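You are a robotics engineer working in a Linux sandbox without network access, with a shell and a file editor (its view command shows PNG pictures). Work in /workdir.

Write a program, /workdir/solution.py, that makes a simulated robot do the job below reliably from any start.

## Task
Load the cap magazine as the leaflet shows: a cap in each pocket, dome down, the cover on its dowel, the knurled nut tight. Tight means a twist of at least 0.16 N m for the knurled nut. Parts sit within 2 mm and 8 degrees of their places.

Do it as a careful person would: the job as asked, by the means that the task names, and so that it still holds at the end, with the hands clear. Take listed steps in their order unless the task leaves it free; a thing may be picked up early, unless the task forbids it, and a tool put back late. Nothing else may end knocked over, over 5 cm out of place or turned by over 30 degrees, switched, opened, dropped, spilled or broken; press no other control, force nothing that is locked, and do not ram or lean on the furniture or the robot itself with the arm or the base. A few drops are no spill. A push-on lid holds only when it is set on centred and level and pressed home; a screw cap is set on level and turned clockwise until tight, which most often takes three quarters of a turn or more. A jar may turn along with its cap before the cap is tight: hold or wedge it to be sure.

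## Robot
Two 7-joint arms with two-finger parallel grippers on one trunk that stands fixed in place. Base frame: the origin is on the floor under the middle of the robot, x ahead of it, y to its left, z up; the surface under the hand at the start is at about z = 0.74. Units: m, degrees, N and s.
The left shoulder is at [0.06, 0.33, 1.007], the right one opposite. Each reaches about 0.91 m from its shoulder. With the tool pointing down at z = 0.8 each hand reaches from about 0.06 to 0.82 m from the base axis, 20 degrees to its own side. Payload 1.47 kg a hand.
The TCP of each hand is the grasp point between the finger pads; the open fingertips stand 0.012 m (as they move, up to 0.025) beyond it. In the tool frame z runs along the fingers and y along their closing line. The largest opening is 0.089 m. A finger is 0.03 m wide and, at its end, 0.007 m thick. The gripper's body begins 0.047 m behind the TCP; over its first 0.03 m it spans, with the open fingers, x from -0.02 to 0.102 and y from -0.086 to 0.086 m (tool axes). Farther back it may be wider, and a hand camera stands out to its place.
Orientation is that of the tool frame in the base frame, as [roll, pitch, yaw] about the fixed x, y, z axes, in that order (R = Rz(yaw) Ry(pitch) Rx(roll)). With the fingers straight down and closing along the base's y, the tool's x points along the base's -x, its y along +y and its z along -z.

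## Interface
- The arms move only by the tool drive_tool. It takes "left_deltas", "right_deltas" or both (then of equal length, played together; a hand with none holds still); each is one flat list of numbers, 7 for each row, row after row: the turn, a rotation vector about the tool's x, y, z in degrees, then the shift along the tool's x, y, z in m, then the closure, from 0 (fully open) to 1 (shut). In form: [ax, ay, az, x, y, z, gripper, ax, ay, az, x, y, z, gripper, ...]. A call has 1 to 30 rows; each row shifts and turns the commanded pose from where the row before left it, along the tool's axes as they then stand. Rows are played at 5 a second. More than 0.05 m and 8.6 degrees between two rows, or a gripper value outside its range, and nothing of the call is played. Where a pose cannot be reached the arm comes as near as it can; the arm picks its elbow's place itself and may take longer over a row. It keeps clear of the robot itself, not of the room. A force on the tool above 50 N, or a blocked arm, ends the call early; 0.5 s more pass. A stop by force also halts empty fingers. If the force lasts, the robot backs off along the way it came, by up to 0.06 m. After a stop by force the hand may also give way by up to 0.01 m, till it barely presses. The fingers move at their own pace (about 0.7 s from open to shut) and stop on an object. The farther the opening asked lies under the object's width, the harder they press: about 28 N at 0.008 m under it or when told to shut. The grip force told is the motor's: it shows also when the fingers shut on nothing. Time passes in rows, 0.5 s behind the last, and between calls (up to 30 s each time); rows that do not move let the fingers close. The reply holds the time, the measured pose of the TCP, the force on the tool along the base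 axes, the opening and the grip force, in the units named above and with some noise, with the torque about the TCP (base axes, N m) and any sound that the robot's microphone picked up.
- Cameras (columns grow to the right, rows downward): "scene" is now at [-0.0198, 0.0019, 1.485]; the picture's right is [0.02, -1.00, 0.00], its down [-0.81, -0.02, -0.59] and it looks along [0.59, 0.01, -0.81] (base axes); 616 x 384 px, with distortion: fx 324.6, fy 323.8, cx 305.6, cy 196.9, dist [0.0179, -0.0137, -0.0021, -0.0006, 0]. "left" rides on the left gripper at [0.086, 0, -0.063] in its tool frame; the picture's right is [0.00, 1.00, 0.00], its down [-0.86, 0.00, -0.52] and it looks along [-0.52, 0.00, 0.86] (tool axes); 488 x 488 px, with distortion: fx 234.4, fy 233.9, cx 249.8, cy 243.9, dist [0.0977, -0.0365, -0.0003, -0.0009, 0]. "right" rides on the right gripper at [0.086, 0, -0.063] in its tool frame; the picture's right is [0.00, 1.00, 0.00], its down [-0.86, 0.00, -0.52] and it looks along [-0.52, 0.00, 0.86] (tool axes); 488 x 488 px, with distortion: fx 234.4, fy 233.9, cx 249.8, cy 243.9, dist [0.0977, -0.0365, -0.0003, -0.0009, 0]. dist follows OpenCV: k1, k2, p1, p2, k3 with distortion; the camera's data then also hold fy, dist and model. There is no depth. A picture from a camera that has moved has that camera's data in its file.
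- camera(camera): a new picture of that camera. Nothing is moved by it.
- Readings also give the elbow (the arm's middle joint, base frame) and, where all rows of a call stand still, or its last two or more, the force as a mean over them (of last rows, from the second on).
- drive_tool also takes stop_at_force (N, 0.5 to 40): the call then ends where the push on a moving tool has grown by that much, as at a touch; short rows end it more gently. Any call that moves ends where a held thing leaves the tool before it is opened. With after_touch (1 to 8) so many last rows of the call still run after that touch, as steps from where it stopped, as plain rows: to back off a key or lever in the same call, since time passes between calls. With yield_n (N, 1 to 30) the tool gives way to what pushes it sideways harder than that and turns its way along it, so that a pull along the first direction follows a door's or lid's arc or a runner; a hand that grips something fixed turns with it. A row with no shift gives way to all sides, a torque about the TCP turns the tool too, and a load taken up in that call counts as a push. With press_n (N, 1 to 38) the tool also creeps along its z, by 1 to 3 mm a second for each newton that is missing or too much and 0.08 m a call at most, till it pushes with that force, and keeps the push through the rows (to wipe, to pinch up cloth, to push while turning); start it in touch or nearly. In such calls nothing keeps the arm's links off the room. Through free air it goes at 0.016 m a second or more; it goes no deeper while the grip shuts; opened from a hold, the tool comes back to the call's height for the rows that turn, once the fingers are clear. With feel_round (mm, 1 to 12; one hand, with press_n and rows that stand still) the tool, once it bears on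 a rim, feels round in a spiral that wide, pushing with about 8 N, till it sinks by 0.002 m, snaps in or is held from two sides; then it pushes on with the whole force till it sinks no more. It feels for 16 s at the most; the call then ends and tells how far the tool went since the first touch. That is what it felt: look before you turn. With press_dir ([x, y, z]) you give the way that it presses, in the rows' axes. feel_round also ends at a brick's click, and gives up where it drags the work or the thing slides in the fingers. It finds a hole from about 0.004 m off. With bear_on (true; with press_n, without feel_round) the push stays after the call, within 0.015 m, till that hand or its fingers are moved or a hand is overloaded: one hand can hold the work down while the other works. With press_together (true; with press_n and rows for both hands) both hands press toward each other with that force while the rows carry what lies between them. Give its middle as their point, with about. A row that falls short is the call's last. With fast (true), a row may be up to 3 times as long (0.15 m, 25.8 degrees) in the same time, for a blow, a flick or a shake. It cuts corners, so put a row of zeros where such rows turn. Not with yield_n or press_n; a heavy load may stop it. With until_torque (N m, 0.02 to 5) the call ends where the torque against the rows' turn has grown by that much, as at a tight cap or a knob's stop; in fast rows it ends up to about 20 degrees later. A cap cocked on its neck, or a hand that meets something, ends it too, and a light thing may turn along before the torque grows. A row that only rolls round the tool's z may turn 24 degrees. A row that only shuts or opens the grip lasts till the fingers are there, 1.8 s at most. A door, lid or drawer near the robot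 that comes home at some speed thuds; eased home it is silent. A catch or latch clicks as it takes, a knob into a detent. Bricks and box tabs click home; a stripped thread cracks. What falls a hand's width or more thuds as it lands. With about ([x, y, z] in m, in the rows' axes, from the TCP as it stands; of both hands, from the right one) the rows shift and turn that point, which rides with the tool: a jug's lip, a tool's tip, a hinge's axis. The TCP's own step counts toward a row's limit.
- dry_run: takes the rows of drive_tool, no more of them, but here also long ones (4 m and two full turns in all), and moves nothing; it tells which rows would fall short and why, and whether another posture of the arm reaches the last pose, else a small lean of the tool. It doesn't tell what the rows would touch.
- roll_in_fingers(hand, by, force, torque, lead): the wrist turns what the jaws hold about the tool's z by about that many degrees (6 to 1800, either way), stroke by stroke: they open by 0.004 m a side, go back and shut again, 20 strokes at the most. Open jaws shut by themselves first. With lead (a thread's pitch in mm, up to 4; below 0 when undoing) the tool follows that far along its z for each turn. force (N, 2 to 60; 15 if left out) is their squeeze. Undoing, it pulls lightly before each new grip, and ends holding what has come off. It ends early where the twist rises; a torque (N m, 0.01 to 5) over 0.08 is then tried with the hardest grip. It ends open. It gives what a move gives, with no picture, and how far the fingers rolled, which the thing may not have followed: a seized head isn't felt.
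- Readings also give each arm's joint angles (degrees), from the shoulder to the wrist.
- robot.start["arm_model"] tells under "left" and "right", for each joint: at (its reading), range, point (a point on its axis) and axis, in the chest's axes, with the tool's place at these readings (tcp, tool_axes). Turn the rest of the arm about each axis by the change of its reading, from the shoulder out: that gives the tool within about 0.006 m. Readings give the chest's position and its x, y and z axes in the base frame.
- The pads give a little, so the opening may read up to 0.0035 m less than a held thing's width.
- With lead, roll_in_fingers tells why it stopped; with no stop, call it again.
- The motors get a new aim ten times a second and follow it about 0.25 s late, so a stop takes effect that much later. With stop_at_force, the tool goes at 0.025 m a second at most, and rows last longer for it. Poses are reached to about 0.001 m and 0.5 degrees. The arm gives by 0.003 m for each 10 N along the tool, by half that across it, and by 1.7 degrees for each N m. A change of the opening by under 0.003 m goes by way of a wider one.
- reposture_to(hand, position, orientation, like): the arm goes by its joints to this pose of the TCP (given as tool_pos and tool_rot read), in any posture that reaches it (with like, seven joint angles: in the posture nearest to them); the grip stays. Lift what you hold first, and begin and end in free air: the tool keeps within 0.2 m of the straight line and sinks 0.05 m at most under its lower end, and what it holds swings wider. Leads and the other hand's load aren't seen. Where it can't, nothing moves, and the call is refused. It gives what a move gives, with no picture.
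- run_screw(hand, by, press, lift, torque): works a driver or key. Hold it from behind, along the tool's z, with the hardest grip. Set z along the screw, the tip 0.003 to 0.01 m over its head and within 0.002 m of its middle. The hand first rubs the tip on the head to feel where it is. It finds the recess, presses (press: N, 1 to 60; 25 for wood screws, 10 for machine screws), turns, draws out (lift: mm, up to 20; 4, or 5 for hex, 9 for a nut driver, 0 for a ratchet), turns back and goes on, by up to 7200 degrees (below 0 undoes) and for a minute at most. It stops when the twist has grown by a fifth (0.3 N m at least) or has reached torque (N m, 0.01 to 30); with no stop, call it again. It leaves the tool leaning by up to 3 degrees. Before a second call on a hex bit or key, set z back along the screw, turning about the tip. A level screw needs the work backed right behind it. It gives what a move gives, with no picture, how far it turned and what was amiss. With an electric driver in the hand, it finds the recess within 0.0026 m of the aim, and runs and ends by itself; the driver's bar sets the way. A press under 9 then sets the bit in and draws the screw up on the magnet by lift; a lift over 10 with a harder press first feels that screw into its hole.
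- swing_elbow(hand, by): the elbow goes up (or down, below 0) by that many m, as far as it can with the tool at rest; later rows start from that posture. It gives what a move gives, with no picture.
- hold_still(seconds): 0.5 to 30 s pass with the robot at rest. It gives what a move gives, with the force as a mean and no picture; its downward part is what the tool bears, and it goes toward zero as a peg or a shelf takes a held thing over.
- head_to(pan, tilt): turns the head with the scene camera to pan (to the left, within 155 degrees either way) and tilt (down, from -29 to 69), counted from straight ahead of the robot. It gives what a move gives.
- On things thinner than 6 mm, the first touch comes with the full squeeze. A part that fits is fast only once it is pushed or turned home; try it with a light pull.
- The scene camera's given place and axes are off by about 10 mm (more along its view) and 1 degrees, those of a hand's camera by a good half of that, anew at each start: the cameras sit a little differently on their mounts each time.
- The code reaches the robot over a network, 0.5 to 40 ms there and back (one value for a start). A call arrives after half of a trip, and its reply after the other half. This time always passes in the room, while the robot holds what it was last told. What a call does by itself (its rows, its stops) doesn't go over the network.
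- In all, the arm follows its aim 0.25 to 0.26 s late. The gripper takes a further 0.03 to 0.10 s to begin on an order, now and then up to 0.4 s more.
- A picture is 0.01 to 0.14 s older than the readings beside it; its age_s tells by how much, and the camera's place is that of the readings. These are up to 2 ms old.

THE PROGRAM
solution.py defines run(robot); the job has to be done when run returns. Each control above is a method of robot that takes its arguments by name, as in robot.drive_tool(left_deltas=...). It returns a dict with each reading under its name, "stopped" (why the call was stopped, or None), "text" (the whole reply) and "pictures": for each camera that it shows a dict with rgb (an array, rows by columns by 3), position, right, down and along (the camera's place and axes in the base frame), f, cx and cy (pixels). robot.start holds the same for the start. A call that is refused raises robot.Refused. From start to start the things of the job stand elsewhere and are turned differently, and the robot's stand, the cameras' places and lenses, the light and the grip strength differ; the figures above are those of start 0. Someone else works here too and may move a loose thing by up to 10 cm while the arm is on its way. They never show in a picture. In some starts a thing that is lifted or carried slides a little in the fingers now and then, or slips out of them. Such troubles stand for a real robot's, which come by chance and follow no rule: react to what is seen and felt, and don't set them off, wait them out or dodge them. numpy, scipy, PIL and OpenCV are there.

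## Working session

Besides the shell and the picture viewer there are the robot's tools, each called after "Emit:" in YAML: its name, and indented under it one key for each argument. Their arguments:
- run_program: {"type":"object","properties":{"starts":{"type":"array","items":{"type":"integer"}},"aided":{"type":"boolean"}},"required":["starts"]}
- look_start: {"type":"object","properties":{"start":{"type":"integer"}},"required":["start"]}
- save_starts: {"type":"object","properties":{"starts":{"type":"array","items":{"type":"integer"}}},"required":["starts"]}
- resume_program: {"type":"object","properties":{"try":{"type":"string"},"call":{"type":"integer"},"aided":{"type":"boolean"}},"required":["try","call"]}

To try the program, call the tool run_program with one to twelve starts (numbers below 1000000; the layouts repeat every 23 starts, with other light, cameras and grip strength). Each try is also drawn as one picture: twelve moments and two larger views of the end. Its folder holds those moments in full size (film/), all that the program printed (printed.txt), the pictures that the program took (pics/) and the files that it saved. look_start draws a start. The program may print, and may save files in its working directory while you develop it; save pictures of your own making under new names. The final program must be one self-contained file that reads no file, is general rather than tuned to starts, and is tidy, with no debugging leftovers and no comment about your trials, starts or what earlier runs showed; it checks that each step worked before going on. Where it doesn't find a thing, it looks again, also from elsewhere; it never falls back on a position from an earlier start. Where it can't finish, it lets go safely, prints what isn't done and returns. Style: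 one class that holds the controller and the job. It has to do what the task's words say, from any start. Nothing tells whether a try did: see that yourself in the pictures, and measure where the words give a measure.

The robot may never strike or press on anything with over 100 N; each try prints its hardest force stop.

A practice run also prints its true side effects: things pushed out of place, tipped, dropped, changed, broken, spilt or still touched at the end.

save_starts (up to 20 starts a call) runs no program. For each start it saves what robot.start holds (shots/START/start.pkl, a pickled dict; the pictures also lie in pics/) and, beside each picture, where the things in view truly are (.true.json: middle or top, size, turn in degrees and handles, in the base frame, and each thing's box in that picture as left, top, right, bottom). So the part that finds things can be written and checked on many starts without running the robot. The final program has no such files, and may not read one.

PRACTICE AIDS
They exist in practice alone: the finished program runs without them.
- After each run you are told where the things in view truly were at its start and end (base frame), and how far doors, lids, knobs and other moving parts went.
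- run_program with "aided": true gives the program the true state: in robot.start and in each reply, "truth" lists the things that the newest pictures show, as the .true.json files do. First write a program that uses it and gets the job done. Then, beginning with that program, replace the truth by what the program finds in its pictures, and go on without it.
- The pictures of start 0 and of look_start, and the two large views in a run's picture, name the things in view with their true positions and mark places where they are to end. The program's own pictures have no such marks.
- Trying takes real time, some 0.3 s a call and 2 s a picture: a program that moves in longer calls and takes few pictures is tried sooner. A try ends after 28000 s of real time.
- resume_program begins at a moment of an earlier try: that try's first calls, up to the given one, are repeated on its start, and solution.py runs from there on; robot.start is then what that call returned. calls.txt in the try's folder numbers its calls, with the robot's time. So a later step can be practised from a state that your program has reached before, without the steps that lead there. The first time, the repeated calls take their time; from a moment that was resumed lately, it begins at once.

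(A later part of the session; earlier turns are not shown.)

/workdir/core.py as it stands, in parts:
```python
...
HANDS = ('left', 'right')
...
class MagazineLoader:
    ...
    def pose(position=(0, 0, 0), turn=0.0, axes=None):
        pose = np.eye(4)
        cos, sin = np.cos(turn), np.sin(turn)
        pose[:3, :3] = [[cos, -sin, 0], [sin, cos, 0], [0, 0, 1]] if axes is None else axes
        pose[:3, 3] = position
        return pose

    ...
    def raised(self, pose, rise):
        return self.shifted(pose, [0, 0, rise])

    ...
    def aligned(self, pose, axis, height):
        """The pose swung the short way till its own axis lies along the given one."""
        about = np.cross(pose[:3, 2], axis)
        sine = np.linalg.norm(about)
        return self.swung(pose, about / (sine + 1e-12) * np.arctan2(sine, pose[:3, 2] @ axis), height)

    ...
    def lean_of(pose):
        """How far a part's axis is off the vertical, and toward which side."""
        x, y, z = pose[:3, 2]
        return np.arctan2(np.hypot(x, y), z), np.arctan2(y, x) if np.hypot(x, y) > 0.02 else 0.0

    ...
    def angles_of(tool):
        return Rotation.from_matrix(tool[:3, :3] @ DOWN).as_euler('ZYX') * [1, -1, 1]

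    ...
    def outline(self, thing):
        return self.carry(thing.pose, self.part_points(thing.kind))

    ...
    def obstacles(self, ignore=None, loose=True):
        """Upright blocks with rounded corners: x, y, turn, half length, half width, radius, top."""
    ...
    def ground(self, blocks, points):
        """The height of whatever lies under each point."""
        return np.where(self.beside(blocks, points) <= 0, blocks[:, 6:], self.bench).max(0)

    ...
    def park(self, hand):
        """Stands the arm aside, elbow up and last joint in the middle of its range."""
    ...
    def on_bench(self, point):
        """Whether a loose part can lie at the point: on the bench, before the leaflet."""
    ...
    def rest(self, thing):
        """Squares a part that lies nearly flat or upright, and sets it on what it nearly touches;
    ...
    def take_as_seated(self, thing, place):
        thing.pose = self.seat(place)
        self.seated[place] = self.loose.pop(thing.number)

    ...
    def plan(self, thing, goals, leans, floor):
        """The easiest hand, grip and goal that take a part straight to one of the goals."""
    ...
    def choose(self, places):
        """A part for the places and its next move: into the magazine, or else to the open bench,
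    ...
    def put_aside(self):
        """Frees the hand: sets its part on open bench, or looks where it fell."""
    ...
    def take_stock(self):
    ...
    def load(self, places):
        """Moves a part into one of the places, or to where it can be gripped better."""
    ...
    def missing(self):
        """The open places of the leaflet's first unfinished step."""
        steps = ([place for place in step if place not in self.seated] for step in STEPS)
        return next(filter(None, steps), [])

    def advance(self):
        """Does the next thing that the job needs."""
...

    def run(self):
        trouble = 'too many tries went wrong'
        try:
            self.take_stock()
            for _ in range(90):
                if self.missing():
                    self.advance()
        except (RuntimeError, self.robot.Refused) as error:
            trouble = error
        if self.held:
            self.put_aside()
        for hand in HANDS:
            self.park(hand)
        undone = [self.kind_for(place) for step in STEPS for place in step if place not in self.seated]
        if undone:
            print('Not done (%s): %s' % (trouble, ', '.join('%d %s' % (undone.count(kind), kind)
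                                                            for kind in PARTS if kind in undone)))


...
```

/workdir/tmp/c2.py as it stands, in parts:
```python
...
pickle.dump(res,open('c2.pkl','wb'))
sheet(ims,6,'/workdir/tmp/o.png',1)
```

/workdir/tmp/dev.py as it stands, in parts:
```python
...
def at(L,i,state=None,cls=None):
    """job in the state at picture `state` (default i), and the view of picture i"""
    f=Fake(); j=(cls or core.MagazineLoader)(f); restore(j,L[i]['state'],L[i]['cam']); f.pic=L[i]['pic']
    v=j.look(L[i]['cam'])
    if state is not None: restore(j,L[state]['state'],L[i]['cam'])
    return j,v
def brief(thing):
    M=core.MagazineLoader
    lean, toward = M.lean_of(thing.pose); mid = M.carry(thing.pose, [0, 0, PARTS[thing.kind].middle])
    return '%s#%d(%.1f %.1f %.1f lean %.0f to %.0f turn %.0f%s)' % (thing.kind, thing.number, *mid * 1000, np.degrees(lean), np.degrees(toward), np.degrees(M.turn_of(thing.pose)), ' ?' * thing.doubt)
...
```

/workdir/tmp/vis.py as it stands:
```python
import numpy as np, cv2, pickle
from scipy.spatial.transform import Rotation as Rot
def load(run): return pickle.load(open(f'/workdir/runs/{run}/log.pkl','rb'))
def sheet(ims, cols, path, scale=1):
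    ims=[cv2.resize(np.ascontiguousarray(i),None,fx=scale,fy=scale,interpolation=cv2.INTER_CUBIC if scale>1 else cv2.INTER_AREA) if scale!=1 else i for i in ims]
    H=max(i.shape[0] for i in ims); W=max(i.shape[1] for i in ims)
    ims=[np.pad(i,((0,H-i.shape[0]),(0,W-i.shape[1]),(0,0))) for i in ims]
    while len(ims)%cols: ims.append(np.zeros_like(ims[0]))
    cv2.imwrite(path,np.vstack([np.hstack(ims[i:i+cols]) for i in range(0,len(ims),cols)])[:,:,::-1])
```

```bash
cd /workdir; cat src/[1-5]*.py > core.py; cat core.py tail.py > solution.py; cd tmp; cat > p1.py <<'EOF'
from dev import *
import time
for r in sys.argv[1:]:
    L=load(r); j,v=at(L,23)
    j.parked={'right'}
    print('==',r, j.magazine[:2,3], j.tray.pose[:2,3])
    while j.missing():
        t=time.process_time()
        try: thing,plan=j.choose(j.missing())
        except IndexError: print('none left'); break
        if plan is None: print('NO PLAN',brief(thing)); break
        print(brief(thing), plan.hand, np.degrees([j.angles_of(plan.tool)[0], plan.grip.tilt, plan.grip.end_tilt]).round(), 'at', np.array(plan.grip.at) * 1000, 'play', plan.play, '->', plan.goal.place, plan.goal.pose[:2, 3], 'cost %.1f cpu %.1f' % (plan.cost, time.process_time() - t))
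        j.parked={'left','right'}-{plan.hand}
        if plan.goal.place=='bench': thing.pose=plan.goal.pose
        else: j.take_as_seated(thing,plan.goal.place)
EOF
python3 p1.py 012_start1 014_start7 014_start12
```

```text
== 012_start1 [ 0.625 -0.05 ] [ 0.61  -0.282]
rotor#1(499.2 9.7 752.6 lean 0 to 0 turn -61) right [0. 0. 0.] at [ 0.     0.    19.772] play 0.012 -> rotor [ 0.625 -0.05 ] cost 1.3 cpu 0.4
cap#2(756.4 -13.9 752.6 lean 0 to 0 turn 0) right [30. 22. 22.] at [-8.     0.    25.991] play 0.012 -> 6 [ 0.64  -0.086] cost 2.7 cpu 0.3
cap#3(767.5 -170.3 752.6 lean 0 to 0 turn 0) right [15. 12. 12.] at [-4.5    0.    25.491] play 0.012 -> 1 [ 0.64  -0.013] cost 2.1 cpu 0.3
cap#4(714.3 -204.5 752.6 lean 0 to 0 turn 0) right [15.  0.  0.] at [ 0.     0.    23.241] play 0.012 -> 7 [ 0.661 -0.065] cost 1.2 cpu 0.3
cap#5(519.6 -158.3 752.6 lean 0 to 0 turn 0) right [0. 0. 0.] at [ 0.     0.    23.241] play 0.012 -> 0 [ 0.661 -0.035] cost 1.0 cpu 0.4
cap#6(478.3 -128.8 752.6 lean 0 to 0 turn 0) right [30.  0.  0.] at [ 0.     0.    23.241] play 0.012 -> 3 [ 0.588 -0.035] cost 1.0 cpu 0.5
cap#7(462.5 -327.1 752.2 lean 0 to 0 turn 0) right [0. 0. 0.] at [ 0.     0.    23.241] play 0.012 -> 5 [ 0.61  -0.086] cost 1.0 cpu 0.3
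cap#9(749.3 -404.0 752.6 lean 0 to 0 turn 0) right [0. 0. 0.] at [ 0.     0.    23.241] play 0.012 -> 2 [ 0.61  -0.014] cost 1.8 cpu 0.3
cap#10(648.3 -437.2 752.2 lean 0 to 0 turn 0) right [-15.   0.   0.] at [ 0.     0.    23.241] play 0.012 -> 4 [ 0.589 -0.065] cost 1.0 cpu 0.3
cover#11(555.4 350.0 749.6 lean 0 to 0 turn -23) left [-30.   0.   0.] at [ 0.     0.    20.665] play 0.012 -> cover [ 0.625 -0.05 ] cost 1.3 cpu 0.3
nut#8(616.1 67.3 750.6 lean 0 to 0 turn 0) right [90.  0.  0.] at [ 0.     0.    17.672] play 0.012 -> nut [ 0.625 -0.05 ] cost 1.9 cpu 0.5
== 014_start7 [ 0.574 -0.1  ] [ 0.56  -0.332]
rotor#1(446.0 49.6 752.3 lean 0 to 0 turn -25) left [-45.   0.   0.] at [ 0.     0.    19.772] play 0.012 -> rotor [ 0.574 -0.1  ] cost 0.9 cpu 0.4
cap#2(736.3 -40.3 752.3 lean 0 to 0 turn 0) left [ 0. 32. 32.] at [-10.5     0.     25.741] play 0.012 -> 1 [ 0.589 -0.063] cost 4.0 cpu 0.4
cap#3(704.9 -148.7 752.3 lean 0 to 0 turn 0) right [60.  0.  0.] at [ 0.     0.    23.241] play 0.012 -> 6 [ 0.589 -0.136] cost 1.9 cpu 0.4
cap#4(718.5 -197.0 752.3 lean 0 to 0 turn 0) right [60.  0.  0.] at [ 0.     0.    23.241] play 0.012 -> 7 [ 0.611 -0.115] cost 1.9 cpu 0.3
cap#5(699.4 -269.8 752.3 lean 0 to 0 turn 0) right [60.  0.  0.] at [ 0.     0.    23.241] play 0.012 -> 0 [ 0.61  -0.085] cost 1.2 cpu 0.3
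cap#6(556.9 36.7 752.3 lean 0 to 0 turn 0) right [30.  0.  0.] at [ 0.     0.    23.241] play 0.012 -> 2 [ 0.559 -0.063] cost 1.0 cpu 0.6
cap#7(485.7 -200.5 752.3 lean 0 to 0 turn 0) right [45.  0.  0.] at [ 0.     0.    23.241] play 0.012 -> 3 [ 0.538 -0.085] cost 1.1 cpu 0.5
cap#8(435.8 -375.3 752.4 lean 0 to 0 turn 0) right [0. 0. 0.] at [ 0.     0.    23.241] play 0.012 -> 5 [ 0.559 -0.136] cost 1.0 cpu 0.3
cap#10(526.0 -491.3 752.4 lean 0 to 0 turn 0) right [-15.   0.   0.] at [ 0.     0.    23.241] play 0.012 -> 4 [ 0.538 -0.115] cost 1.0 cpu 0.3
cover#11(653.7 287.9 749.3 lean 0 to 0 turn 66) left [15.  0.  0.] at [ 0.     0.    20.665] play 0.012 -> cover [ 0.574 -0.1  ] cost 1.8 cpu 0.3
nut#9(590.2 87.0 750.3 lean 0 to 0 turn 0) left [-30.   0.   0.] at [ 0.     0.    17.672] play 0.012 -> nut [ 0.574 -0.1  ] cost 0.8 cpu 0.4
== 014_start12 [0.624 0.1  ] [ 0.61  -0.132]
rotor#1(486.3 277.4 752.8 lean 0 to 0 turn 69) left [15.  0.  0.] at [ 0.     0.    19.772] play 0.012 -> rotor [0.624 0.1  ] cost 0.9 cpu 0.3
cap#2(730.0 212.3 752.7 lean 0 to 0 turn 0) left [45.  0.  0.] at [ 0.     0.    23.241] play 0.012 -> 1 [0.639 0.136] cost 1.6 cpu 0.4
cap#3(765.8 -120.6 752.7 lean 0 to 0 turn 0) right [15. 12. 12.] at [-4.5    0.    25.491] play 0.012 -> 6 [0.64  0.064] cost 2.7 cpu 0.3
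cap#4(695.2 -92.3 752.7 lean 0 to 0 turn 0) right [15. 12. 12.] at [-4.5    0.    25.491] play 0.012 -> 7 [0.661 0.085] cost 1.8 cpu 0.4
cap#5(478.2 113.1 752.7 lean 0 to 0 turn 0) left [-30.   0.   0.] at [ 0.     0.    23.241] play 0.012 -> 0 [0.661 0.115] cost 1.4 cpu 0.4
cap#6(535.0 -43.1 752.7 lean 0 to 0 turn 0) left [-15.   0.   0.] at [ 0.     0.    23.241] play 0.012 -> 5 [0.609 0.064] cost 1.2 cpu 0.5
cap#7(658.3 -257.0 751.8 lean 0 to 0 turn 0) right [0. 0. 0.] at [ 0.     0.    23.241] play 0.012 -> 4 [0.588 0.085] cost 1.6 cpu 0.3
cap#8(518.9 -145.5 752.7 lean 0 to 0 turn 0) left [-15.   0.   0.] at [ 0.     0.    23.241] play 0.012 -> 2 [0.609 0.136] cost 1.6 cpu 0.4
cap#11(730.8 -235.9 751.8 lean 0 to 0 turn 0) right [15. 12. 12.] at [-4.5    0.    25.491] play 0.012 -> 3 [0.588 0.115] cost 2.2 cpu 0.3
cover#9(664.4 323.6 749.7 lean 0 to 0 turn -86) left [-60.   0.   0.] at [ 0.     0.    20.665] play 0.012 -> cover [0.624 0.1  ] cost 1.5 cpu 0.3
nut#10(770.5 59.8 750.7 lean 0 to 0 turn 0) left [-15.  22.  22.] at [-3.5    0.    17.672] play 0.012 -> bench [0.64 0.24] cost 2.5 cpu 0.8
nut#10(640.0 240.0 750.7 lean 0 to 0 turn -39) left [0. 0. 0.] at [ 0.     0.    17.672] play 0.012 -> nut [0.624 0.1  ] cost 0.8 cpu 0.4
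```

```bash
cd /workdir/tmp; cat > p2.py <<'EOF'
from dev import *
import time
rng=np.random.default_rng(int(sys.argv[1]))
for r in sys.argv[2:]:
    L=load(r)
    for trial in range(14):
        j,v=at(L,23)
        j.parked={'right'}
        rot=[t for t in j.loose.values() if t.kind=='rotor'][0]; j.take_as_seated(rot,'rotor')
        caps=[t for t in j.loose.values() if t.kind=='cap']
        for c,p in zip(caps[1:],(7,0,1,6,2,3,4)): j.take_as_seated(c,p)
        thing=caps[0]
        while True:
            p=j.magazine[:3,3]+[rng.uniform(-.22,.2),rng.uniform(-.35,.35),0]
            lean=rng.choice([90,90,90,180]); to=rng.uniform(0,6.28)
            ax=np.array([np.sin(np.radians(lean-.01))*np.cos(to),np.sin(np.radians(lean-.01))*np.sin(to),np.cos(np.radians(lean-.01))])
            thing.pose=j.aligned(j.pose(p),ax,0.012)
            g=j.ground(j.obstacles(thing),j.outline(thing))
            if np.ptp(g)<1e-4 and g.max()<j.bench+0.02 and j.on_bench(p): break
        thing.pose=j.raised(thing.pose,g.max()-j.outline(thing)[:,2].min())
        out=brief(thing)+' rel %s'%((p-j.magazine[:3,3])[:2].round(2))
        for k in range(6):
            t=time.process_time()
            thing,plan=j.choose(j.missing())
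            if plan is None: out+=' NO PLAN'; break
            out+='\n     %s %s at %s play %.3f -> %s %s c%.1f cpu %.1f'%(plan.hand, np.degrees([j.angles_of(plan.tool)[0], plan.grip.tilt, plan.grip.end_tilt]).round(), (np.array(plan.grip.at) * 1000).round(1), plan.play, plan.goal.place, plan.goal.pose[:2, 3], plan.cost, time.process_time() - t)
            if plan.goal.place=='bench': thing.pose=plan.goal.pose; j.rest(thing); out+=' lean %.0f'%np.degrees(j.lean_of(thing.pose)[0])
            else: break
        print(out)
EOF
python3 p2.py 0 012_start1 014_start7
```

```text
cap#2(672.3 -210.9 748.2 lean 90 to 6 turn -84) rel [ 0.05 -0.16]
     right [ 6.  0. -0.] at [ 0.  0. 19.] play 0.012 -> bench [ 0.52 -0.16] c7.7 cpu 0.1 lean 90
     right [-70. -25.  65.] at [-0.5  0.  24.7] play 0.012 -> bench [ 0.48 -0.16] c3.7 cpu 0.1 lean 0
     right [15.  0.  0.] at [ 0.   0.  23.2] play 0.012 -> 5 [ 0.61  -0.086] c1.4 cpu 0.4
cap#2(746.4 239.1 748.2 lean 90 to -142 turn -52) rel [0.12 0.29]
     left [-142.  -25.   65.] at [-0.5  0.  24.7] play 0.012 -> bench [0.6  0.24] c3.3 cpu 0.1 lean 0
     left [-15.   0.  -0.] at [ 0.   0.  23.2] play 0.012 -> 5 [ 0.61  -0.086] c1.0 cpu 0.3
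cap#2(406.0 200.4 751.3 lean 180 to 0 turn -156) rel [-0.22  0.25]
     left [-15. -25.  65.] at [-6.5  0.  27.2] play 0.012 -> bench [0.44 0.2 ] c3.2 cpu 0.1 lean 90
     left [ 71. -25.  65.] at [-0.5  0.  24.7] play 0.012 -> bench [0.44 0.2 ] c2.9 cpu 0.1 lean 0
     right [60.  0.  0.] at [ 0.   0.  23.2] play 0.012 -> 5 [ 0.61  -0.086] c1.5 cpu 0.3
cap#2(711.3 -276.8 748.2 lean 90 to -165 turn -75) rel [ 0.09 -0.23]
     right [-75.   0.   0.] at [ 0.   0.  18.7] play 0.012 -> bench [ 0.6  -0.44] c1.6 cpu 0.1 lean 90
     right [-102.  -25.   65.] at [-0.5  0.  25. ] play 0.012 -> bench [ 0.6  -0.44] c3.5 cpu 0.1 lean 0
     right [-15.   0.   0.] at [ 0.   0.  23.2] play 0.012 -> 5 [ 0.61  -0.086] c1.4 cpu 0.3
cap#2(530.7 -103.9 751.3 lean 180 to 0 turn -160) rel [-0.09 -0.05]
     left [180. -25.  65.] at [-6.5  0.  27.2] play 0.012 -> bench [ 0.48 -0.04] c3.7 cpu 0.2 lean 90
     left [ 49. -25.  65.] at [-0.5  0.  24.7] play 0.012 -> bench [ 0.48 -0.04] c3.2 cpu 0.2 lean 0
     right [30.  0.  0.] at [ 0.   0.  23.2] play 0.012 -> 5 [ 0.61  -0.086] c1.4 cpu 0.5
cap#2(457.0 69.6 748.2 lean 90 to -139 turn -49) rel [-0.17  0.12]
     left [-139.  -25.   65.] at [-0.5  0.  24.7] play 0.012 -> bench [0.48 0.08] c3.0 cpu 0.1 lean 0
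     right [45.  0.  0.] at [ 0.   0.  23.2] play 0.012 -> 5 [ 0.61  -0.086] c1.4 cpu 0.4
cap#2(692.7 55.5 751.3 lean 180 to 0 turn 100) rel [0.07 0.11]
     left [ 90. -25.  65.] at [-6.5  0.  27.2] play 0.012 -> bench [0.56 0.12] c3.8 cpu 0.1 lean 90
     left [-113.  -25.   65.] at [-0.5  0.  24.7] play 0.012 -> bench [0.56 0.12] c3.0 cpu 0.2 lean 0
     right [45.  0.  0.] at [ 0.   0.  23.2] play 0.012 -> 5 [ 0.61  -0.086] c1.7 cpu 0.4
cap#2(461.5 105.3 748.2 lean 90 to -171 turn -81) rel [-0.16  0.16]
     left [-171.  -25.   65.] at [-0.5  0.  24.7] play 0.012 -> bench [0.48 0.12] c3.1 cpu 0.1 lean 0
     right [45.  0.  0.] at [ 0.   0.  23.2] play 0.012 -> 5 [ 0.61  -0.086] c1.4 cpu 0.4
cap#2(535.1 -59.7 748.2 lean 90 to -24 turn 66) rel [-0.09 -0.01]
     right [-24.  32.  32.] at [-7.  0. 22.] play 0.012 -> bench [ 0.48 -0.04] c6.4 cpu 0.2 lean 90
     right [-55. -25.  65.] at [-0.5  0.  24.7] play 0.012 -> bench [ 0.48 -0.04] c3.6 cpu 0.2 lean 0
     right [30.  0.  0.] at [ 0.   0.  23.2] play 0.012 -> 5 [ 0.61  -0.086] c1.4 cpu 0.5
cap#2(654.4 -163.3 751.3 lean 180 to 0 turn 101) rel [ 0.03 -0.11]
     right [-90. -25.  65.] at [-6.5  0.  27.2] play 0.012 -> bench [ 0.48 -0.12] c4.9 cpu 0.2 lean 90
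     right [-63. -25.  65.] at [-0.5  0.  24.7] play 0.012 -> bench [ 0.48 -0.12] c3.4 cpu 0.1 lean 0
     right [30.  0.  0.] at [ 0.   0.  23.2] play 0.012 -> 5 [ 0.61  -0.086] c1.4 cpu 0.4
cap#2(500.2 36.4 748.2 lean 90 to 30 turn -60) rel [-0.12  0.09]
     left [ 30. -25.  65.] at [-0.5  0.  25. ] play 0.012 -> bench [0.48 0.04] c3.2 cpu 0.1 lean 0
     right [45.  0. -0.] at [ 0.   0.  23.2] play 0.012 -> 5 [ 0.61  -0.086] c1.4 cpu 0.4
cap#2(754.5 151.2 748.2 lean 90 to -45 turn 45) rel [0.13 0.2 ]
     left [45. 12. 12.] at [-5.   0.  20.2] play 0.012 -> bench [0.6  0.16] c2.4 cpu 0.1 lean 90
     left [-107.  -25.   65.] at [-0.5  0.  25. ] play 0.012 -> bench [0.6  0.16] c3.3 cpu 0.2 lean 0
     left [-15.   0.   0.] at [ 0.   0.  23.2] play 0.012 -> 5 [ 0.61  -0.086] c1.0 cpu 0.4
cap#2(429.4 -164.5 748.2 lean 90 to 54 turn -36) rel [-0.2  -0.11]
     left [ 54. -25.  65.] at [-0.5  0.  24.7] play 0.012 -> bench [ 0.4  -0.12] c3.1 cpu 0.1 lean 0
     right [30.  0.  0.] at [ 0.   0.  23.2] play 0.012 -> 5 [ 0.61  -0.086] c1.4 cpu 0.4
cap#2(593.9 157.6 748.2 lean 90 to 19 turn -71) rel [-0.03  0.21]
     left [ 19. -25.  65.] at [-0.5  0.  24.7] play 0.012 -> bench [0.56 0.12] c3.1 cpu 0.1 lean 0
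     right [45.  0.  0.] at [ 0.   0.  23.2] play 0.012 -> 5 [ 0.61  -0.086] c1.7 cpu 0.4
cap#2(524.1 -310.7 762.2 lean 90 to 33 turn -57) rel [-0.05 -0.21]
     right [ 33. -25.  65.] at [-0.5  0.  24.7] play 0.012 -> bench [ 0.44 -0.28] c7.2 cpu 0.1 lean 0
     right [0. 0. 0.] at [ 0.   0.  23.2] play 0.012 -> 5 [ 0.559 -0.136] c1.4 cpu 0.4
cap#2(749.8 -194.1 748.3 lean 90 to 38 turn -52) rel [ 0.18 -0.09] NO PLAN
cap#2(618.4 199.3 748.2 lean 90 to -17 turn 73) rel [0.04 0.3 ]
     left [-17. -25.  65.] at [-0.5  0.  25. ] play 0.012 -> bench [0.6 0.2] c4.1 cpu 0.1 lean 0
     left [-15.   0.   0.] at [ 0.   0.  23.2] play 0.012 -> 5 [ 0.559 -0.136] c1.0 cpu 0.4
cap#2(772.1 214.6 748.2 lean 90 to -87 turn 3) rel [0.2  0.31]
     left [ 3. 12. 12.] at [-5.   0.  20.2] play 0.012 -> bench [0.6 0.2] c1.7 cpu 0.1 lean 90
     left [-104.  -25.   65.] at [-0.5  0.  24.7] play 0.012 -> bench [0.6 0.2] c3.2 cpu 0.1 lean 0
     left [-15.   0.   0.] at [ 0.   0.  23.2] play 0.012 -> 5 [ 0.559 -0.136] c1.0 cpu 0.4
cap#2(528.3 64.4 748.3 lean 90 to -25 turn 65) rel [-0.05  0.16]
     left [-25. -25.  65.] at [-0.5  0.  24.7] play 0.012 -> bench [0.48 0.08] c3.2 cpu 0.2 lean 0
     right [45.  0.  0.] at [ 0.   0.  23.2] play 0.012 -> 5 [ 0.559 -0.136] c1.4 cpu 0.4
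cap#2(402.4 60.6 748.2 lean 90 to -26 turn 64) rel [-0.17  0.16]
     left [-26. -25.  65.] at [-0.5  0.  24.7] play 0.012 -> bench [0.4  0.04] c3.0 cpu 0.2 lean 0
     right [45.  0. -0.] at [ 0.   0.  23.2] play 0.012 -> 5 [ 0.559 -0.136] c1.4 cpu 0.4
cap#2(760.7 -439.4 748.3 lean 90 to -7 turn 83) rel [ 0.19 -0.34]
     right [-7. 12. 12.] at [ 0.   0.  21.2] play 0.012 -> bench [ 0.44 -0.44] c2.1 cpu 0.1 lean 90
     right [-106.  -25.   65.] at [-0.5  0.  24.7] play 0.012 -> bench [ 0.44 -0.44] c3.3 cpu 0.1 lean 0
     right [-15.   0.   0.] at [ 0.   0.  23.2] play 0.012 -> 5 [ 0.559 -0.136] c1.4 cpu 0.3
cap#2(756.2 -345.6 751.3 lean 180 to 0 turn 160) rel [ 0.18 -0.25]
     right [-120.  -25.   65.] at [-6.5  0.  27.2] play 0.012 -> bench [ 0.44 -0.4 ] c4.2 cpu 0.1 lean 90
     right [ 80. -25.  65.] at [-0.5  0.  24.7] play 0.012 -> bench [ 0.44 -0.4 ] c3.3 cpu 0.1 lean 0
     right [-15.   0.   0.] at [ 0.   0.  23.2] play 0.012 -> 5 [ 0.559 -0.136] c1.4 cpu 0.3
cap#2(727.9 126.0 748.3 lean 90 to 84 turn -6) rel [0.15 0.23]
     left [174. -25. -25.] at [ 7.   0.  21.2] play 0.012 -> bench [0.56 0.2 ] c3.7 cpu 0.1 lean 90
     left [-105.  -25.   65.] at [-0.5  0.  24.7] play 0.012 -> bench [0.52 0.24] c2.9 cpu 0.2 lean 0
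     left [-15.   0.   0.] at [ 0.   0.  23.2] play 0.012 -> 5 [ 0.559 -0.136] c1.0 cpu 0.4
cap#2(690.9 196.8 748.3 lean 90 to 96 turn 6) rel [0.12 0.3 ]
     left [ 96. -25.  65.] at [-0.5  0.  24.7] play 0.012 -> bench [0.6 0.2] c3.2 cpu 0.1 lean 0
     left [-15.   0.   0.] at [ 0.   0.  23.2] play 0.012 -> 5 [ 0.559 -0.136] c1.0 cpu 0.4
cap#2(656.2 -438.5 748.2 lean 90 to -176 turn -85) rel [ 0.08 -0.34]
     right [-86.   0.   0.] at [ 0.   0.  18.7] play 0.012 -> bench [ 0.44 -0.44] c1.4 cpu 0.1 lean 90
     right [-106.  -25.   65.] at [-0.5  0.  24.7] play 0.012 -> bench [ 0.44 -0.44] c3.3 cpu 0.1 lean 0
     right [-15.   0.   0.] at [ 0.   0.  23.2] play 0.012 -> 5 [ 0.559 -0.136] c1.4 cpu 0.3
cap#2(744.4 -403.4 751.3 lean 180 to 0 turn 65) rel [ 0.17 -0.3 ]
     right [-135.  -25.   65.] at [-6.5  0.  27.2] play 0.012 -> bench [ 0.44 -0.44] c4.0 cpu 0.1 lean 90
     right [ 74. -25.  65.] at [-0.5  0.  24.7] play 0.012 -> bench [ 0.44 -0.44] c3.4 cpu 0.1 lean 0
     right [-15.   0.   0.] at [ 0.   0.  23.2] play 0.012 -> 5 [ 0.559 -0.136] c1.4 cpu 0.3
cap#2(382.2 -208.7 748.2 lean 90 to -12 turn 78) rel [-0.19 -0.11]
     right [-12. -25.  65.] at [-0.5  0.  24.7] play 0.012 -> bench [ 0.4  -0.16] c3.3 cpu 0.1 lean 0
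     right [30.  0.  0.] at [ 0.   0.  23.2] play 0.012 -> 5 [ 0.559 -0.136] c1.4 cpu 0.4
cap#2(590.3 -268.5 762.2 lean 90 to 87 turn -3) rel [ 0.02 -0.17]
     right [-3.  0.  0.] at [ 0.   0.  18.7] play 0.012 -> bench [ 0.44 -0.28] c3.4 cpu 0.1 lean 90
     right [ 97. -25.  65.] at [-0.5  0.  24.7] play 0.012 -> bench [ 0.44 -0.28] c3.3 cpu 0.2 lean 0
     right [0. 0. 0.] at [ 0.   0.  23.2] play 0.012 -> 5 [ 0.559 -0.136] c1.4 cpu 0.4
```

```bash
cd /workdir; python3 - <<'EOF'
p='src/5_job.py'; s=open(p).read()
old=s[s.index("    def run(self):"):s.index("        undone = [")]
new='''    def work(self):
        self.take_stock()
        for _ in range(90):
            if not self.missing():
                return
            self.advance()
        raise RuntimeError('too many tries went wrong')

    def withdraw(self):
        if self.held:
            self.put_aside()
        for hand in HANDS:
            self.park(hand)

    def run(self):
        trouble = None
        for stage in (self.work, self.withdraw):
            try:
                stage()
            except (RuntimeError, self.robot.Refused) as error:
                trouble = trouble or error
'''
open(p,'w').write(s.replace(old,new))
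EOF
cat src/[1-5]*.py > core.py; cat core.py tail.py > solution.py; python3 -c "import solution"
```

```text
(no output)
```

Emit:
run_program:
  starts: [3,7]
  aided: true

```text
start 3: the program ran to its end; ended at 401 s after 291 calls; force stops 0; side effects: none; picture: runs/015_start3/film.png
truly, at the start (base frame, m): blue rotor middle [0.503, 0.221, 0.755], turned -111.0 degrees; clear cover middle [0.643, 0.384, 0.748], turned 10.0 degrees; domed copper cap middle [0.669, 0.263, 0.751], turned 5.0 degrees; domed copper cap middle [0.419, -0.227, 0.751], turned 24.0 degrees; domed copper cap middle [0.53, -0.166, 0.751], turned 63.0 degrees; domed copper cap middle [0.511, 0.071, 0.751], turned 118.0 degrees; domed copper cap middle [0.665, -0.329, 0.751], turned -51.0 degrees; domed copper cap middle [0.785, 0.004, 0.751], turned -3.0 degrees; domed copper cap middle [0.644, 0.183, 0.751], turned 158.0 degrees; domed copper cap middle [0.666, -0.152, 0.751], turned -52.0 degrees; knurled nut middle [0.75, 0.211, 0.749], turned -60.0 degrees
truly, at the end (base frame, m): blue rotor middle [0.625, 0.05, 0.789], turned -90.0 degrees; clear cover middle [0.643, 0.384, 0.748], turned 10.0 degrees; domed copper cap middle [0.64, 0.086, 0.785], turned -14.0 degrees; domed copper cap middle [0.661, 0.066, 0.786], turned 77.0 degrees; domed copper cap middle [0.634, -0.244, 0.759], turned -109.0 degrees; domed copper cap middle [0.599, 0.184, 0.748], turned -14.0 degrees; domed copper cap middle [0.644, -0.064, 0.748], turned 0.0 degrees; knurled nut middle [0.75, 0.211, 0.749], turned -60.0 degrees; leaflet middle [0.946, 0.151, 0.873], turned -86.0 degrees
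                                                     ~~~~~^^^^^^^
  File "solution.py", line 1392, in brief
    return '%s#%d(%.1f %.1f %.1f lean %.0f to %.0f turn %.0f%s)' % (thing.kind, thing.number, *mid * 1000, np.degrees(lean), np.degrees(toward), np.degrees(MagazineLoader.turn_of(thing.pose)), ' ?' * thing.doubt)
                                                                                                                                                                                                 ~~~~~^~~~~~~~~~~~~
TypeError: can't multiply sequence by non-int of type 'numpy.bool'

real 422 pics 70

start 7: the program ran to its end; ended at 412 s after 288 calls; force stops 0; side effects: none; picture: runs/015_start7/film.png
truly, at the start (base frame, m): blue rotor middle [0.446, 0.049, 0.755], turned 65.0 degrees; clear cover middle [0.658, 0.295, 0.748], turned -24.0 degrees; domed copper cap middle [0.698, -0.268, 0.751], turned -19.0 degrees; domed copper cap middle [0.434, -0.375, 0.751], turned 122.0 degrees; domed copper cap middle [0.523, -0.49, 0.751], turned 175.0 degrees; domed copper cap middle [0.716, -0.195, 0.751], turned 46.0 degrees; domed copper cap middle [0.734, -0.039, 0.751], turned -87.0 degrees; domed copper cap middle [0.554, 0.037, 0.751], turned 64.0 degrees; domed copper cap middle [0.703, -0.147, 0.751], turned -172.0 degrees; domed copper cap middle [0.488, -0.199, 0.751], turned -84.0 degrees; knurled nut middle [0.587, 0.087, 0.749], turned 128.0 degrees
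truly, at the end (base frame, m): blue rotor middle [0.575, -0.1, 0.789], turned 90.0 degrees; clear cover middle [0.658, 0.295, 0.748], turned -24.0 degrees; domed copper cap middle [0.59, -0.136, 0.785], turned 75.0 degrees; domed copper cap middle [0.443, -0.217, 0.748], turned 19.0 degrees; domed copper cap middle [0.59, -0.064, 0.786], turned -98.0 degrees; domed copper cap middle [0.611, -0.115, 0.785], turned 93.0 degrees; domed copper cap middle [0.672, -0.073, 0.748], turned -59.0 degrees; domed copper cap middle [0.611, -0.085, 0.785], turned 168.0 degrees; knurled nut middle [0.587, 0.087, 0.749], turned 128.0 degrees; leaflet middle [0.859, -0.1, 0.873], turned -89.0 degrees
                                                     ~~~~~^^^^^^^
  File "solution.py", line 1392, in brief
    return '%s#%d(%.1f %.1f %.1f lean %.0f to %.0f turn %.0f%s)' % (thing.kind, thing.number, *mid * 1000, np.degrees(lean), np.degrees(toward), np.degrees(MagazineLoader.turn_of(thing.pose)), ' ?' * thing.doubt)
                                                                                                                                                                                                 ~~~~~^~~~~~~~~~~~~
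TypeError: can't multiply sequence by non-int of type 'numpy.bool'

real 405 pics 75
```

```bash
cd /workdir; cut -c1-230 runs/015_start3/notes.txt; echo; cut -c1-230 runs/015_start7/notes.txt
```

```text
20 9 38.0 calib right [624.7    50.519 740.57 ] 0.1 [-0.562  2.61  -6.34  10.957  5.124 -8.091] 0.99
44 20 80.3 calib left [625.206  49.765 740.878] 0.2 [ 4.593  4.247 -2.143  3.191  3.704 -3.176] 0.99
50 23 90.0 tray (array([ 0.613, -0.182]), array([0.088, 0.051])) leaflet (array([0.847, 0.141]), np.float64(4.0), np.float64(0.214))
50 23 90.0 things 11 [('rotor', 0.503, 0.222), ('cap', 0.67, 0.263), ('cap', 0.787, 0.004), ('cap', 0.647, 0.184), ('cap', 0.513, 0.068), ('cap', 0.529, -0.168), ('nut', 0.752, 0.21), ('cap', 0.666, -0.154), ('cap', 0.667, -0.33),
50 23 90.0 plan rotor#1(503.2 222.3 752.5 lean 0 to 0 turn -21) left [-30.   0.   0.] at [ 0.     0.    19.772] play 0.012 -> rotor [0.625 0.051] cost 0.9 cpu 0.3
66 26 109.5 hold rotor [ 0.11  -0.155 -0.358 -3.534 -2.363] 0.77 adopted
72 26 118.2 put_in rotor [ 0.363 -0.12   0.258] 0.0276
75 27 121.2 sits rotor [ 0.084  0.13  -0.384  7.458] 0.87
75 27 121.2 plan cap#2(670.1 262.6 752.6 lean 0 to 0 turn 0) left [0. 0. 0.] at [ 0.     0.    23.241] play 0.012 -> 1 [0.64  0.087] cost 1.0 cpu 0.3
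90 30 138.3 hold cap [-0.882  0.134 -1.113 13.881  0.171] 0.62 
96 30 143.7 put_in 1 [-0.729 -0.177  0.156] 0.0161
99 31 146.3 sits 1 [-0.211 -0.409  0.701 -0.002] 0.77
99 31 146.3 plan cap#3(787.2 3.9 752.6 lean 0 to 0 turn 0) left [-30.  32.  32.] at [-10.5     0.     25.741] play 0.012 -> 6 [0.64  0.014] cost 3.7 cpu 0.3
112 34 161.8 hold cap [-0.301 -0.017 -1.212 11.05  -0.017] 0.77 
118 34 167.2 put_in 6 [-0.459 -0.213  0.242] 0.0162
121 35 169.9 sits 6 [-0.059 -0.067  2.523 -0.005] 0.68
121 35 169.9 plan cap#4(642.3 181.8 752.6 lean 0 to 0 turn 0) left [0. 0. 0.] at [ 0.     0.    23.241] play 0.012 -> 0 [0.661 0.066] cost 1.0 cpu 0.4
136 37 185.7 PUT FAILED 0 [-17.181 117.784  -5.884] 0.0
139 38 189.4 update new ['cap#12(635.3 182.0 752.6 lean 0 to 0 turn 0 ?)'] gone []
147 42 201.7 orient cap#12(636.1 181.9 757.1 lean 155 to 5 turn -129 ?) 0.78
147 42 201.7 plan cap#5(510.0 68.4 752.6 lean 0 to 0 turn 0) left [-30.   0.   0.] at [ 0.     0.    23.241] play 0.012 -> 0 [0.661 0.066] cost 1.0 cpu 0.4
162 45 220.8 hold cap [ -0.691   0.682   0.588 -10.329   0.527] 0.79 
168 45 226.4 put_in 0 [ 0.164 -0.025 -1.301] 0.0154
171 46 229.4 sits 0 [-0.071 -0.034  0.76  -0.001] 0.77
171 46 229.4 plan cap#6(528.7 -168.4 752.6 lean 0 to 0 turn 0) left [0. 0. 0.] at [ 0.     0.    23.241] play 0.012 -> 7 [0.661 0.036] cost 1.6 cpu 0.4
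186 49 248.0 hold cap [-0.368 -0.77  -0.685 -0.732 -0.048] 0.95 
192 49 253.4 put_in 7 [-0.53   0.39   1.713] 0.0163
195 50 256.2 sits 7 [-0.318  0.283  0.45  -0.005] 0.96
195 50 256.2 plan cap#8(666.5 -153.7 752.6 lean 0 to 0 turn 0) right [  0. -12. -12.] at [ 4.5    0.    25.491] play 0.012 -> 4 [0.588 0.035] cost 4.9 cpu 0.4
212 52 283.9 reply drive_tool stopped in row 13 (right hand): the held thing left the tool; the commanded pose is now the measured one {} 
212 52 283.9 PUT FAILED 4 [ 33.799 -83.113  11.894] 0.0
215 53 288.4 update new ['cap#13(643.6 -62.2 752.6 lean 0 to 0 turn 0 ?)'] gone []
223 57 302.5 orient cap#13(643.3 -62.7 748.5 lean 90 to 90 turn -0 ?) 0.99
223 57 302.5 plan cap#9(667.3 -330.3 752.6 lean 0 to 0 turn 0) right [0. 0. 0.] at [ 0.     0.    23.241] play 0.012 -> 5 [0.61  0.014] cost 1.0 cpu 0.3
233 59 319.7 reply drive_tool stopped in row 9 (right hand): the held thing left the tool; the commanded pose is now the measured one {} 
233 59 319.7 PUT FAILED 5 [  28.972 -178.43     7.92 ] 0.0
236 60 323.4 update new ['cap#14(634.2 -239.6 766.6 lean 0 to 0 turn 0 ?)'] gone []
244 64 336.7 orient cap#14(631.8 -243.1 755.8 lean 90 to 144 turn 54 ?) 0.71
244 64 336.7 plan cap#10(424.3 -225.7 752.6 lean 0 to 0 turn 0) right [15.  0.  0.] at [ 0.     0.    23.241] play 0.012 -> 5 [0.61  0.014] cost 1.0 cpu 0.4
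256 67 354.9 hold cap [ -0.294   0.091  -0.08  -10.809  -0.102] 0.64 
261 67 359.5 put_in 5 [0.39  0.293 0.82 ] 0.0154
264 68 362.2 sits 5 [ 0.001  0.239 -0.349 -0.001] 0.86
264 68 362.2 plan cap#12(634.3 187.8 757.1 lean 155 to 5 turn -129) left [ 5.  0. 65.] at [-11.5     0.     16.491] play 0.012 -> bench [0.6 0.2] cost 1.7 cpu 0.1
269 69 375.1 measure 1 cap#12(636.3 182.0 757.1 lean 155 to 8 turn -126) 0.94
272 70 378.0 measure 1 cap#12(637.3 182.2 757.0 lean 155 to 9 turn -124) 0.58
272 70 378.0 measure 2 cap#12(636.6 181.8 756.8 lean 155 to 11 turn -123) 0.75
289 70 398.8 reply drive_tool stopped in row 4 (left hand): the force on the tool changed by as much as was asked; the commanded pose now li {} 3
Traceback (most recent call last):
  File "solution.py", line 1510, in run
    job.run()
    ~~~~~~~^^
  File "solution.py", line 1370, in run
    stage()
    ~~~~~^^
  File "solution.py", line 1357, in work
    self.advance()
    ~~~~~~~~~~~~^^
  File "solution.py", line 1350, in advance
    self.load(places)
    ~~~~~~~~~^^^^^^^^
  File "solution.py", line 1318, in load
    self.put_down(plan.goal)
    ~~~~~~~~~~~~~^^^^^^^^^^^
  File "solution.py", line 1490, in put_down
    self.note('put_down' if ok else 'PUT DOWN FAILED', brief(thing))
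                                                       ~~~~~^^^^^^^
  File "solution.py", line 1392, in brief
    return '%s#%d(%.1f %.1f %.1f lean %.0f to %.0f turn %.0f%s)' % (thing.kind, thing.number, *mid * 1000, np.degrees(lean), np.degrees(toward), np.degrees(MagazineLoader.turn_of(thing.pose)), ' ?' * thing.doubt)
                                                                                                                                                                                                 ~~~~~^~~~~~~~~~~~~
TypeError: can't multiply sequence by non-int of type 'numpy.bool'


20 9 36.6 calib right [574.592 -99.939 740.272] 0.35 [-5.92  -1.99   1.239 -3.507 -4.19  -2.797] 0.98
44 20 79.3 calib left [574.116 -99.581 740.699] 0.22 [ -1.212   1.379 -15.533   1.131  -5.282  -3.356] 0.99
50 23 88.9 tray (array([ 0.56 , -0.332]), array([0.088, 0.048])) leaflet (array([ 0.76 , -0.101]), np.float64(1.0), np.float64(0.225))
50 23 88.9 things 11 [('rotor', 0.447, 0.049), ('cap', 0.737, -0.041), ('cap', 0.704, -0.147), ('cap', 0.719, -0.196), ('cap', 0.7, -0.271), ('cap', 0.557, 0.036), ('cap', 0.486, -0.201), ('cap', 0.436, -0.375), ('nut', 0.588, 0.0
50 23 88.9 plan rotor#1(446.5 48.8 752.2 lean 0 to 0 turn -25) left [-45.   0.   0.] at [ 0.     0.    19.772] play 0.012 -> rotor [ 0.575 -0.1  ] cost 0.9 cpu 0.4
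61 25 103.8 reply drive_tool stopped in row 5 (left hand): the held thing left the tool; the commanded pose is now the measured one {} 25
61 25 103.8 PUT FAILED rotor [-128.505  149.508   -1.792] 0.0001
64 26 107.3 update new ['rotor#12(444.4 48.3 752.3 lean 0 to 0 turn 0 ?)'] gone []
72 30 119.5 orient rotor#12(444.3 47.9 752.3 lean 0 to 0 turn -29 ?) 0.84
72 30 119.5 plan rotor#12(444.3 47.9 752.3 lean 0 to 0 turn -29) left [-60.   0.  -0.] at [ 0.     0.    19.772] play 0.012 -> rotor [ 0.575 -0.1  ] cost 0.9 cpu 0.4
84 33 135.1 hold rotor [-0.388 -0.202 -0.135 -4.68  -4.619] 0.92 adopted
90 33 143.3 reply drive_tool stopped in row 20 (left hand): the force on the tool changed by as much as was asked; the commanded pose now l {} 10
91 33 146.0 reply drive_tool stopped in row 2 (left hand): it sank and bears again, or is held from two sides; the commanded pose is now th {'the left tool went since the first touch': [-0.0006, 0.0003, -0.0105]} 
92 33 146.8 put_in rotor [-0.228 -0.14  -0.023] 0.028
95 34 150.1 sits rotor [-0.24  -0.094 -0.214  4.824] 0.94
95 34 150.1 plan cap#2(736.5 -40.5 752.3 lean 0 to 0 turn 0) left [ 0. 32. 32.] at [-10.5     0.     25.741] play 0.012 -> 1 [ 0.589 -0.064] cost 4.0 cpu 0.4
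108 37 165.6 hold cap [-0.24  -0.108 -1.044 18.619 -0.007] 0.77 
114 37 171.0 put_in 1 [-0.371 -0.925  0.83 ] 0.0162
117 38 173.9 sits 1 [ 0.174 -0.627  1.892 -0.007] 0.7
117 38 173.9 plan cap#3(704.5 -146.7 752.3 lean 0 to 0 turn 0) right [60.  0.  0.] at [ 0.     0.    23.241] play 0.012 -> 6 [ 0.59  -0.136] cost 1.8 cpu 0.4
131 40 198.3 reply drive_tool stopped in row 9 (right hand): the held thing left the tool; the commanded pose is now the measured one {} 
131 40 198.3 PUT FAILED 6 [ 3.927 -0.932 32.501] 0.0
134 41 201.8 update new ['cap#13(672.6 -72.8 752.3 lean 0 to 0 turn 0 ?)'] gone []
142 45 215.8 orient cap#13(672.7 -73.2 748.3 lean 90 to 31 turn -59 ?) 1.0
142 45 215.8 plan cap#4(718.1 -198.7 752.3 lean 0 to 0 turn 0) right [60.  0.  0.] at [ 0.     0.    23.241] play 0.012 -> 6 [ 0.59  -0.136] cost 1.8 cpu 0.4
154 47 233.4 PICK FAILED cap#4(716.4 -195.4 752.4 lean 0 to 0 turn 0 ?) 0.0282
157 48 237.7 update new ['cap#14(691.5 -238.1 752.3 lean 0 to 0 turn 0 ?)'] gone []
161 50 247.3 orient cap#4(716.4 -195.4 752.3 lean 0 to 0 turn 0 ?) 0.0
167 53 259.7 orient cap#14(692.9 -235.8 757.5 lean 180 to 0 turn -96 ?) 0.88
167 53 259.7 plan cap#5(696.7 -267.0 752.3 lean 0 to 0 turn 0) right [-75.   0.   0.] at [ 0.     0.    23.241] play 0.012 -> 6 [ 0.59  -0.136] cost 1.6 cpu 0.4
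178 56 276.4 hold cap [-0.267 -0.244  0.001 -4.2   -0.008] 1.0 
180 56 278.9 put_in 6 [ 0.23  -0.087 -0.209] 0.016
183 57 281.6 sits 6 [-0.033  0.147  0.171 -0.005] 1.0
183 57 281.6 plan cap#6(552.8 38.8 752.3 lean 0 to 0 turn 0) right [30.  0.  0.] at [ 0.     0.    23.241] play 0.012 -> 7 [ 0.611 -0.115] cost 1.0 cpu 0.5
195 60 296.7 hold cap [-0.364 -0.728 -0.593 -3.681 -0.029] 0.91 
201 60 302.2 put_in 7 [0.036 0.191 0.22 ] 0.0161
204 61 305.1 sits 7 [ 0.074  0.036  0.233 -0.004] 1.0
204 61 305.1 plan cap#7(486.0 -200.9 752.3 lean 0 to 0 turn 0) right [45.  0.  0.] at [ 0.     0.    23.241] play 0.012 -> 0 [ 0.611 -0.085] cost 1.1 cpu 0.4
217 64 322.2 hold cap [ -0.521   0.458  -0.52  -14.052   0.084] 0.73 
223 64 327.6 put_in 0 [-0.401  0.199  0.358] 0.0154
226 65 330.3 sits 0 [-0.136 -0.252  0.603 -0.003] 0.71
226 65 330.3 plan cap#8(431.0 -380.5 752.3 lean 0 to 0 turn 0) right [-15.   0.   0.] at [ 0.     0.    23.241] play 0.012 -> 2 [ 0.559 -0.064] cost 1.0 cpu 0.4
239 68 348.5 hold cap [-0.659 -0.631 -0.411  6.594  0.053] 0.96 
245 68 354.0 put_in 2 [ 0.113  0.067 -0.195] 0.0155
248 69 356.7 sits 2 [ 0.128 -0.009  0.249 -0.004] 0.91
248 69 356.7 plan cap#10(526.2 -491.1 752.3 lean 0 to 0 turn 0) right [-15.   0.   0.] at [ 0.     0.    23.241] play 0.012 -> 3 [ 0.538 -0.085] cost 1.0 cpu 0.3
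261 72 376.4 hold cap [-0.497 -0.689 -0.803  5.062 -0.134] 0.86 
267 72 382.2 put_in 3 [ 0.549 -0.366  0.24 ] 0.0159
270 73 384.9 sits 3 [ 0.746 -0.445  0.382 -0.004] 0.98
270 73 384.9 plan cap#14(692.9 -235.8 757.5 lean 180 to 0 turn -96) right [-90. -25.  65.] at [-6.5    0.    27.241] play 0.012 -> bench [ 0.44 -0.2 ] cost 3.5 cpu 0.2
273 74 392.0 measure 1 cap#14(692.5 -237.1 757.5 lean 180 to 0 turn -92) 0.96
276 75 394.9 measure 1 cap#14(692.7 -238.6 757.5 lean 180 to 0 turn -93) 0.77
276 75 394.9 measure 2 cap#14(692.6 -237.1 757.4 lean 180 to 0 turn -97) 0.81
286 75 409.6 reply drive_tool stopped in row 4 (right hand): the force on the tool changed by as much as was asked; the commanded pose now l {} 3
Traceback (most recent call last):
  File "solution.py", line 1510, in run
    job.run()
    ~~~~~~~^^
  File "solution.py", line 1370, in run
    stage()
    ~~~~~^^
  File "solution.py", line 1357, in work
    self.advance()
    ~~~~~~~~~~~~^^
  File "solution.py", line 1350, in advance
    self.load(places)
    ~~~~~~~~~^^^^^^^^
  File "solution.py", line 1318, in load
    self.put_down(plan.goal)
    ~~~~~~~~~~~~~^^^^^^^^^^^
  File "solution.py", line 1490, in put_down
    self.note('put_down' if ok else 'PUT DOWN FAILED', brief(thing))
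                                                       ~~~~~^^^^^^^
  File "solution.py", line 1392, in brief
    return '%s#%d(%.1f %.1f %.1f lean %.0f to %.0f turn %.0f%s)' % (thing.kind, thing.number, *mid * 1000, np.degrees(lean), np.degrees(toward), np.degrees(MagazineLoader.turn_of(thing.pose)), ' ?' * thing.doubt)
                                                                                                                                                                                                 ~~~~~^~~~~~~~~~~~~
TypeError: can't multiply sequence by non-int of type 'numpy.bool'
```

View /workdir/runs/015_start7/film.png

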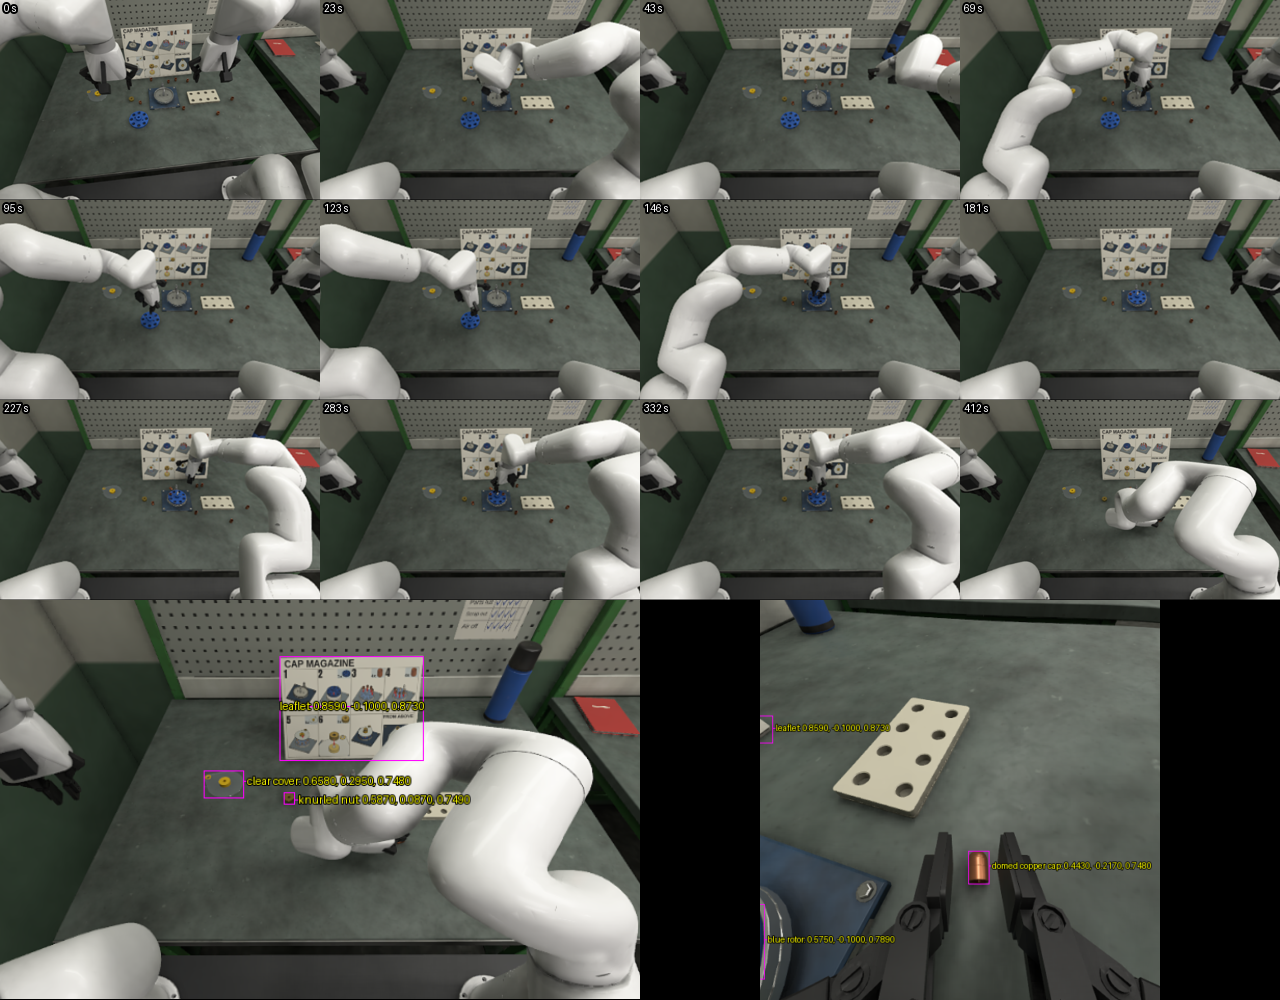

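```bash
cd /workdir/tmp; cat > v1.py <<'EOF'
from dev import *
L=load(sys.argv[1]); idx=[int(a) for a in sys.argv[2:]]
ims=[]
for i in idx:
    im=L[i]['pic']['rgb'].copy(); cv2.putText(im,str(i)+' '+L[i]['stack'][-1],(5,20),0,0.6,(255,0,0),2); ims.append(cv2.resize(im,(488,488)))
sheet(ims,min(4,len(ims)),'/workdir/tmp/o.png',1)
EOF
python3 v1.py 015_start7 45 46 47 48 49 50 51 52; sed -n 140,160p ../runs/015_start7/calls.txt | cut -c1-200
```

```text
140 209.8 s camera
141 215.8 s drive_tool
142 215.8 s camera
143 223.1 s drive_tool
144 223.2 s camera
145 224.5 s drive_tool
146 226.3 s drive_tool
147 226.3 s camera
148 227.3 s drive_tool
149 228.0 s drive_tool
150 229.2 s drive_tool
151 229.9 s drive_tool
152 231.0 s drive_tool
153 232.0 s drive_tool
154 233.4 s drive_tool
155 234.7 s drive_tool
156 237.7 s drive_tool
157 237.7 s camera
158 241.3 s drive_tool
159 241.3 s camera
160 247.3 s drive_tool
```

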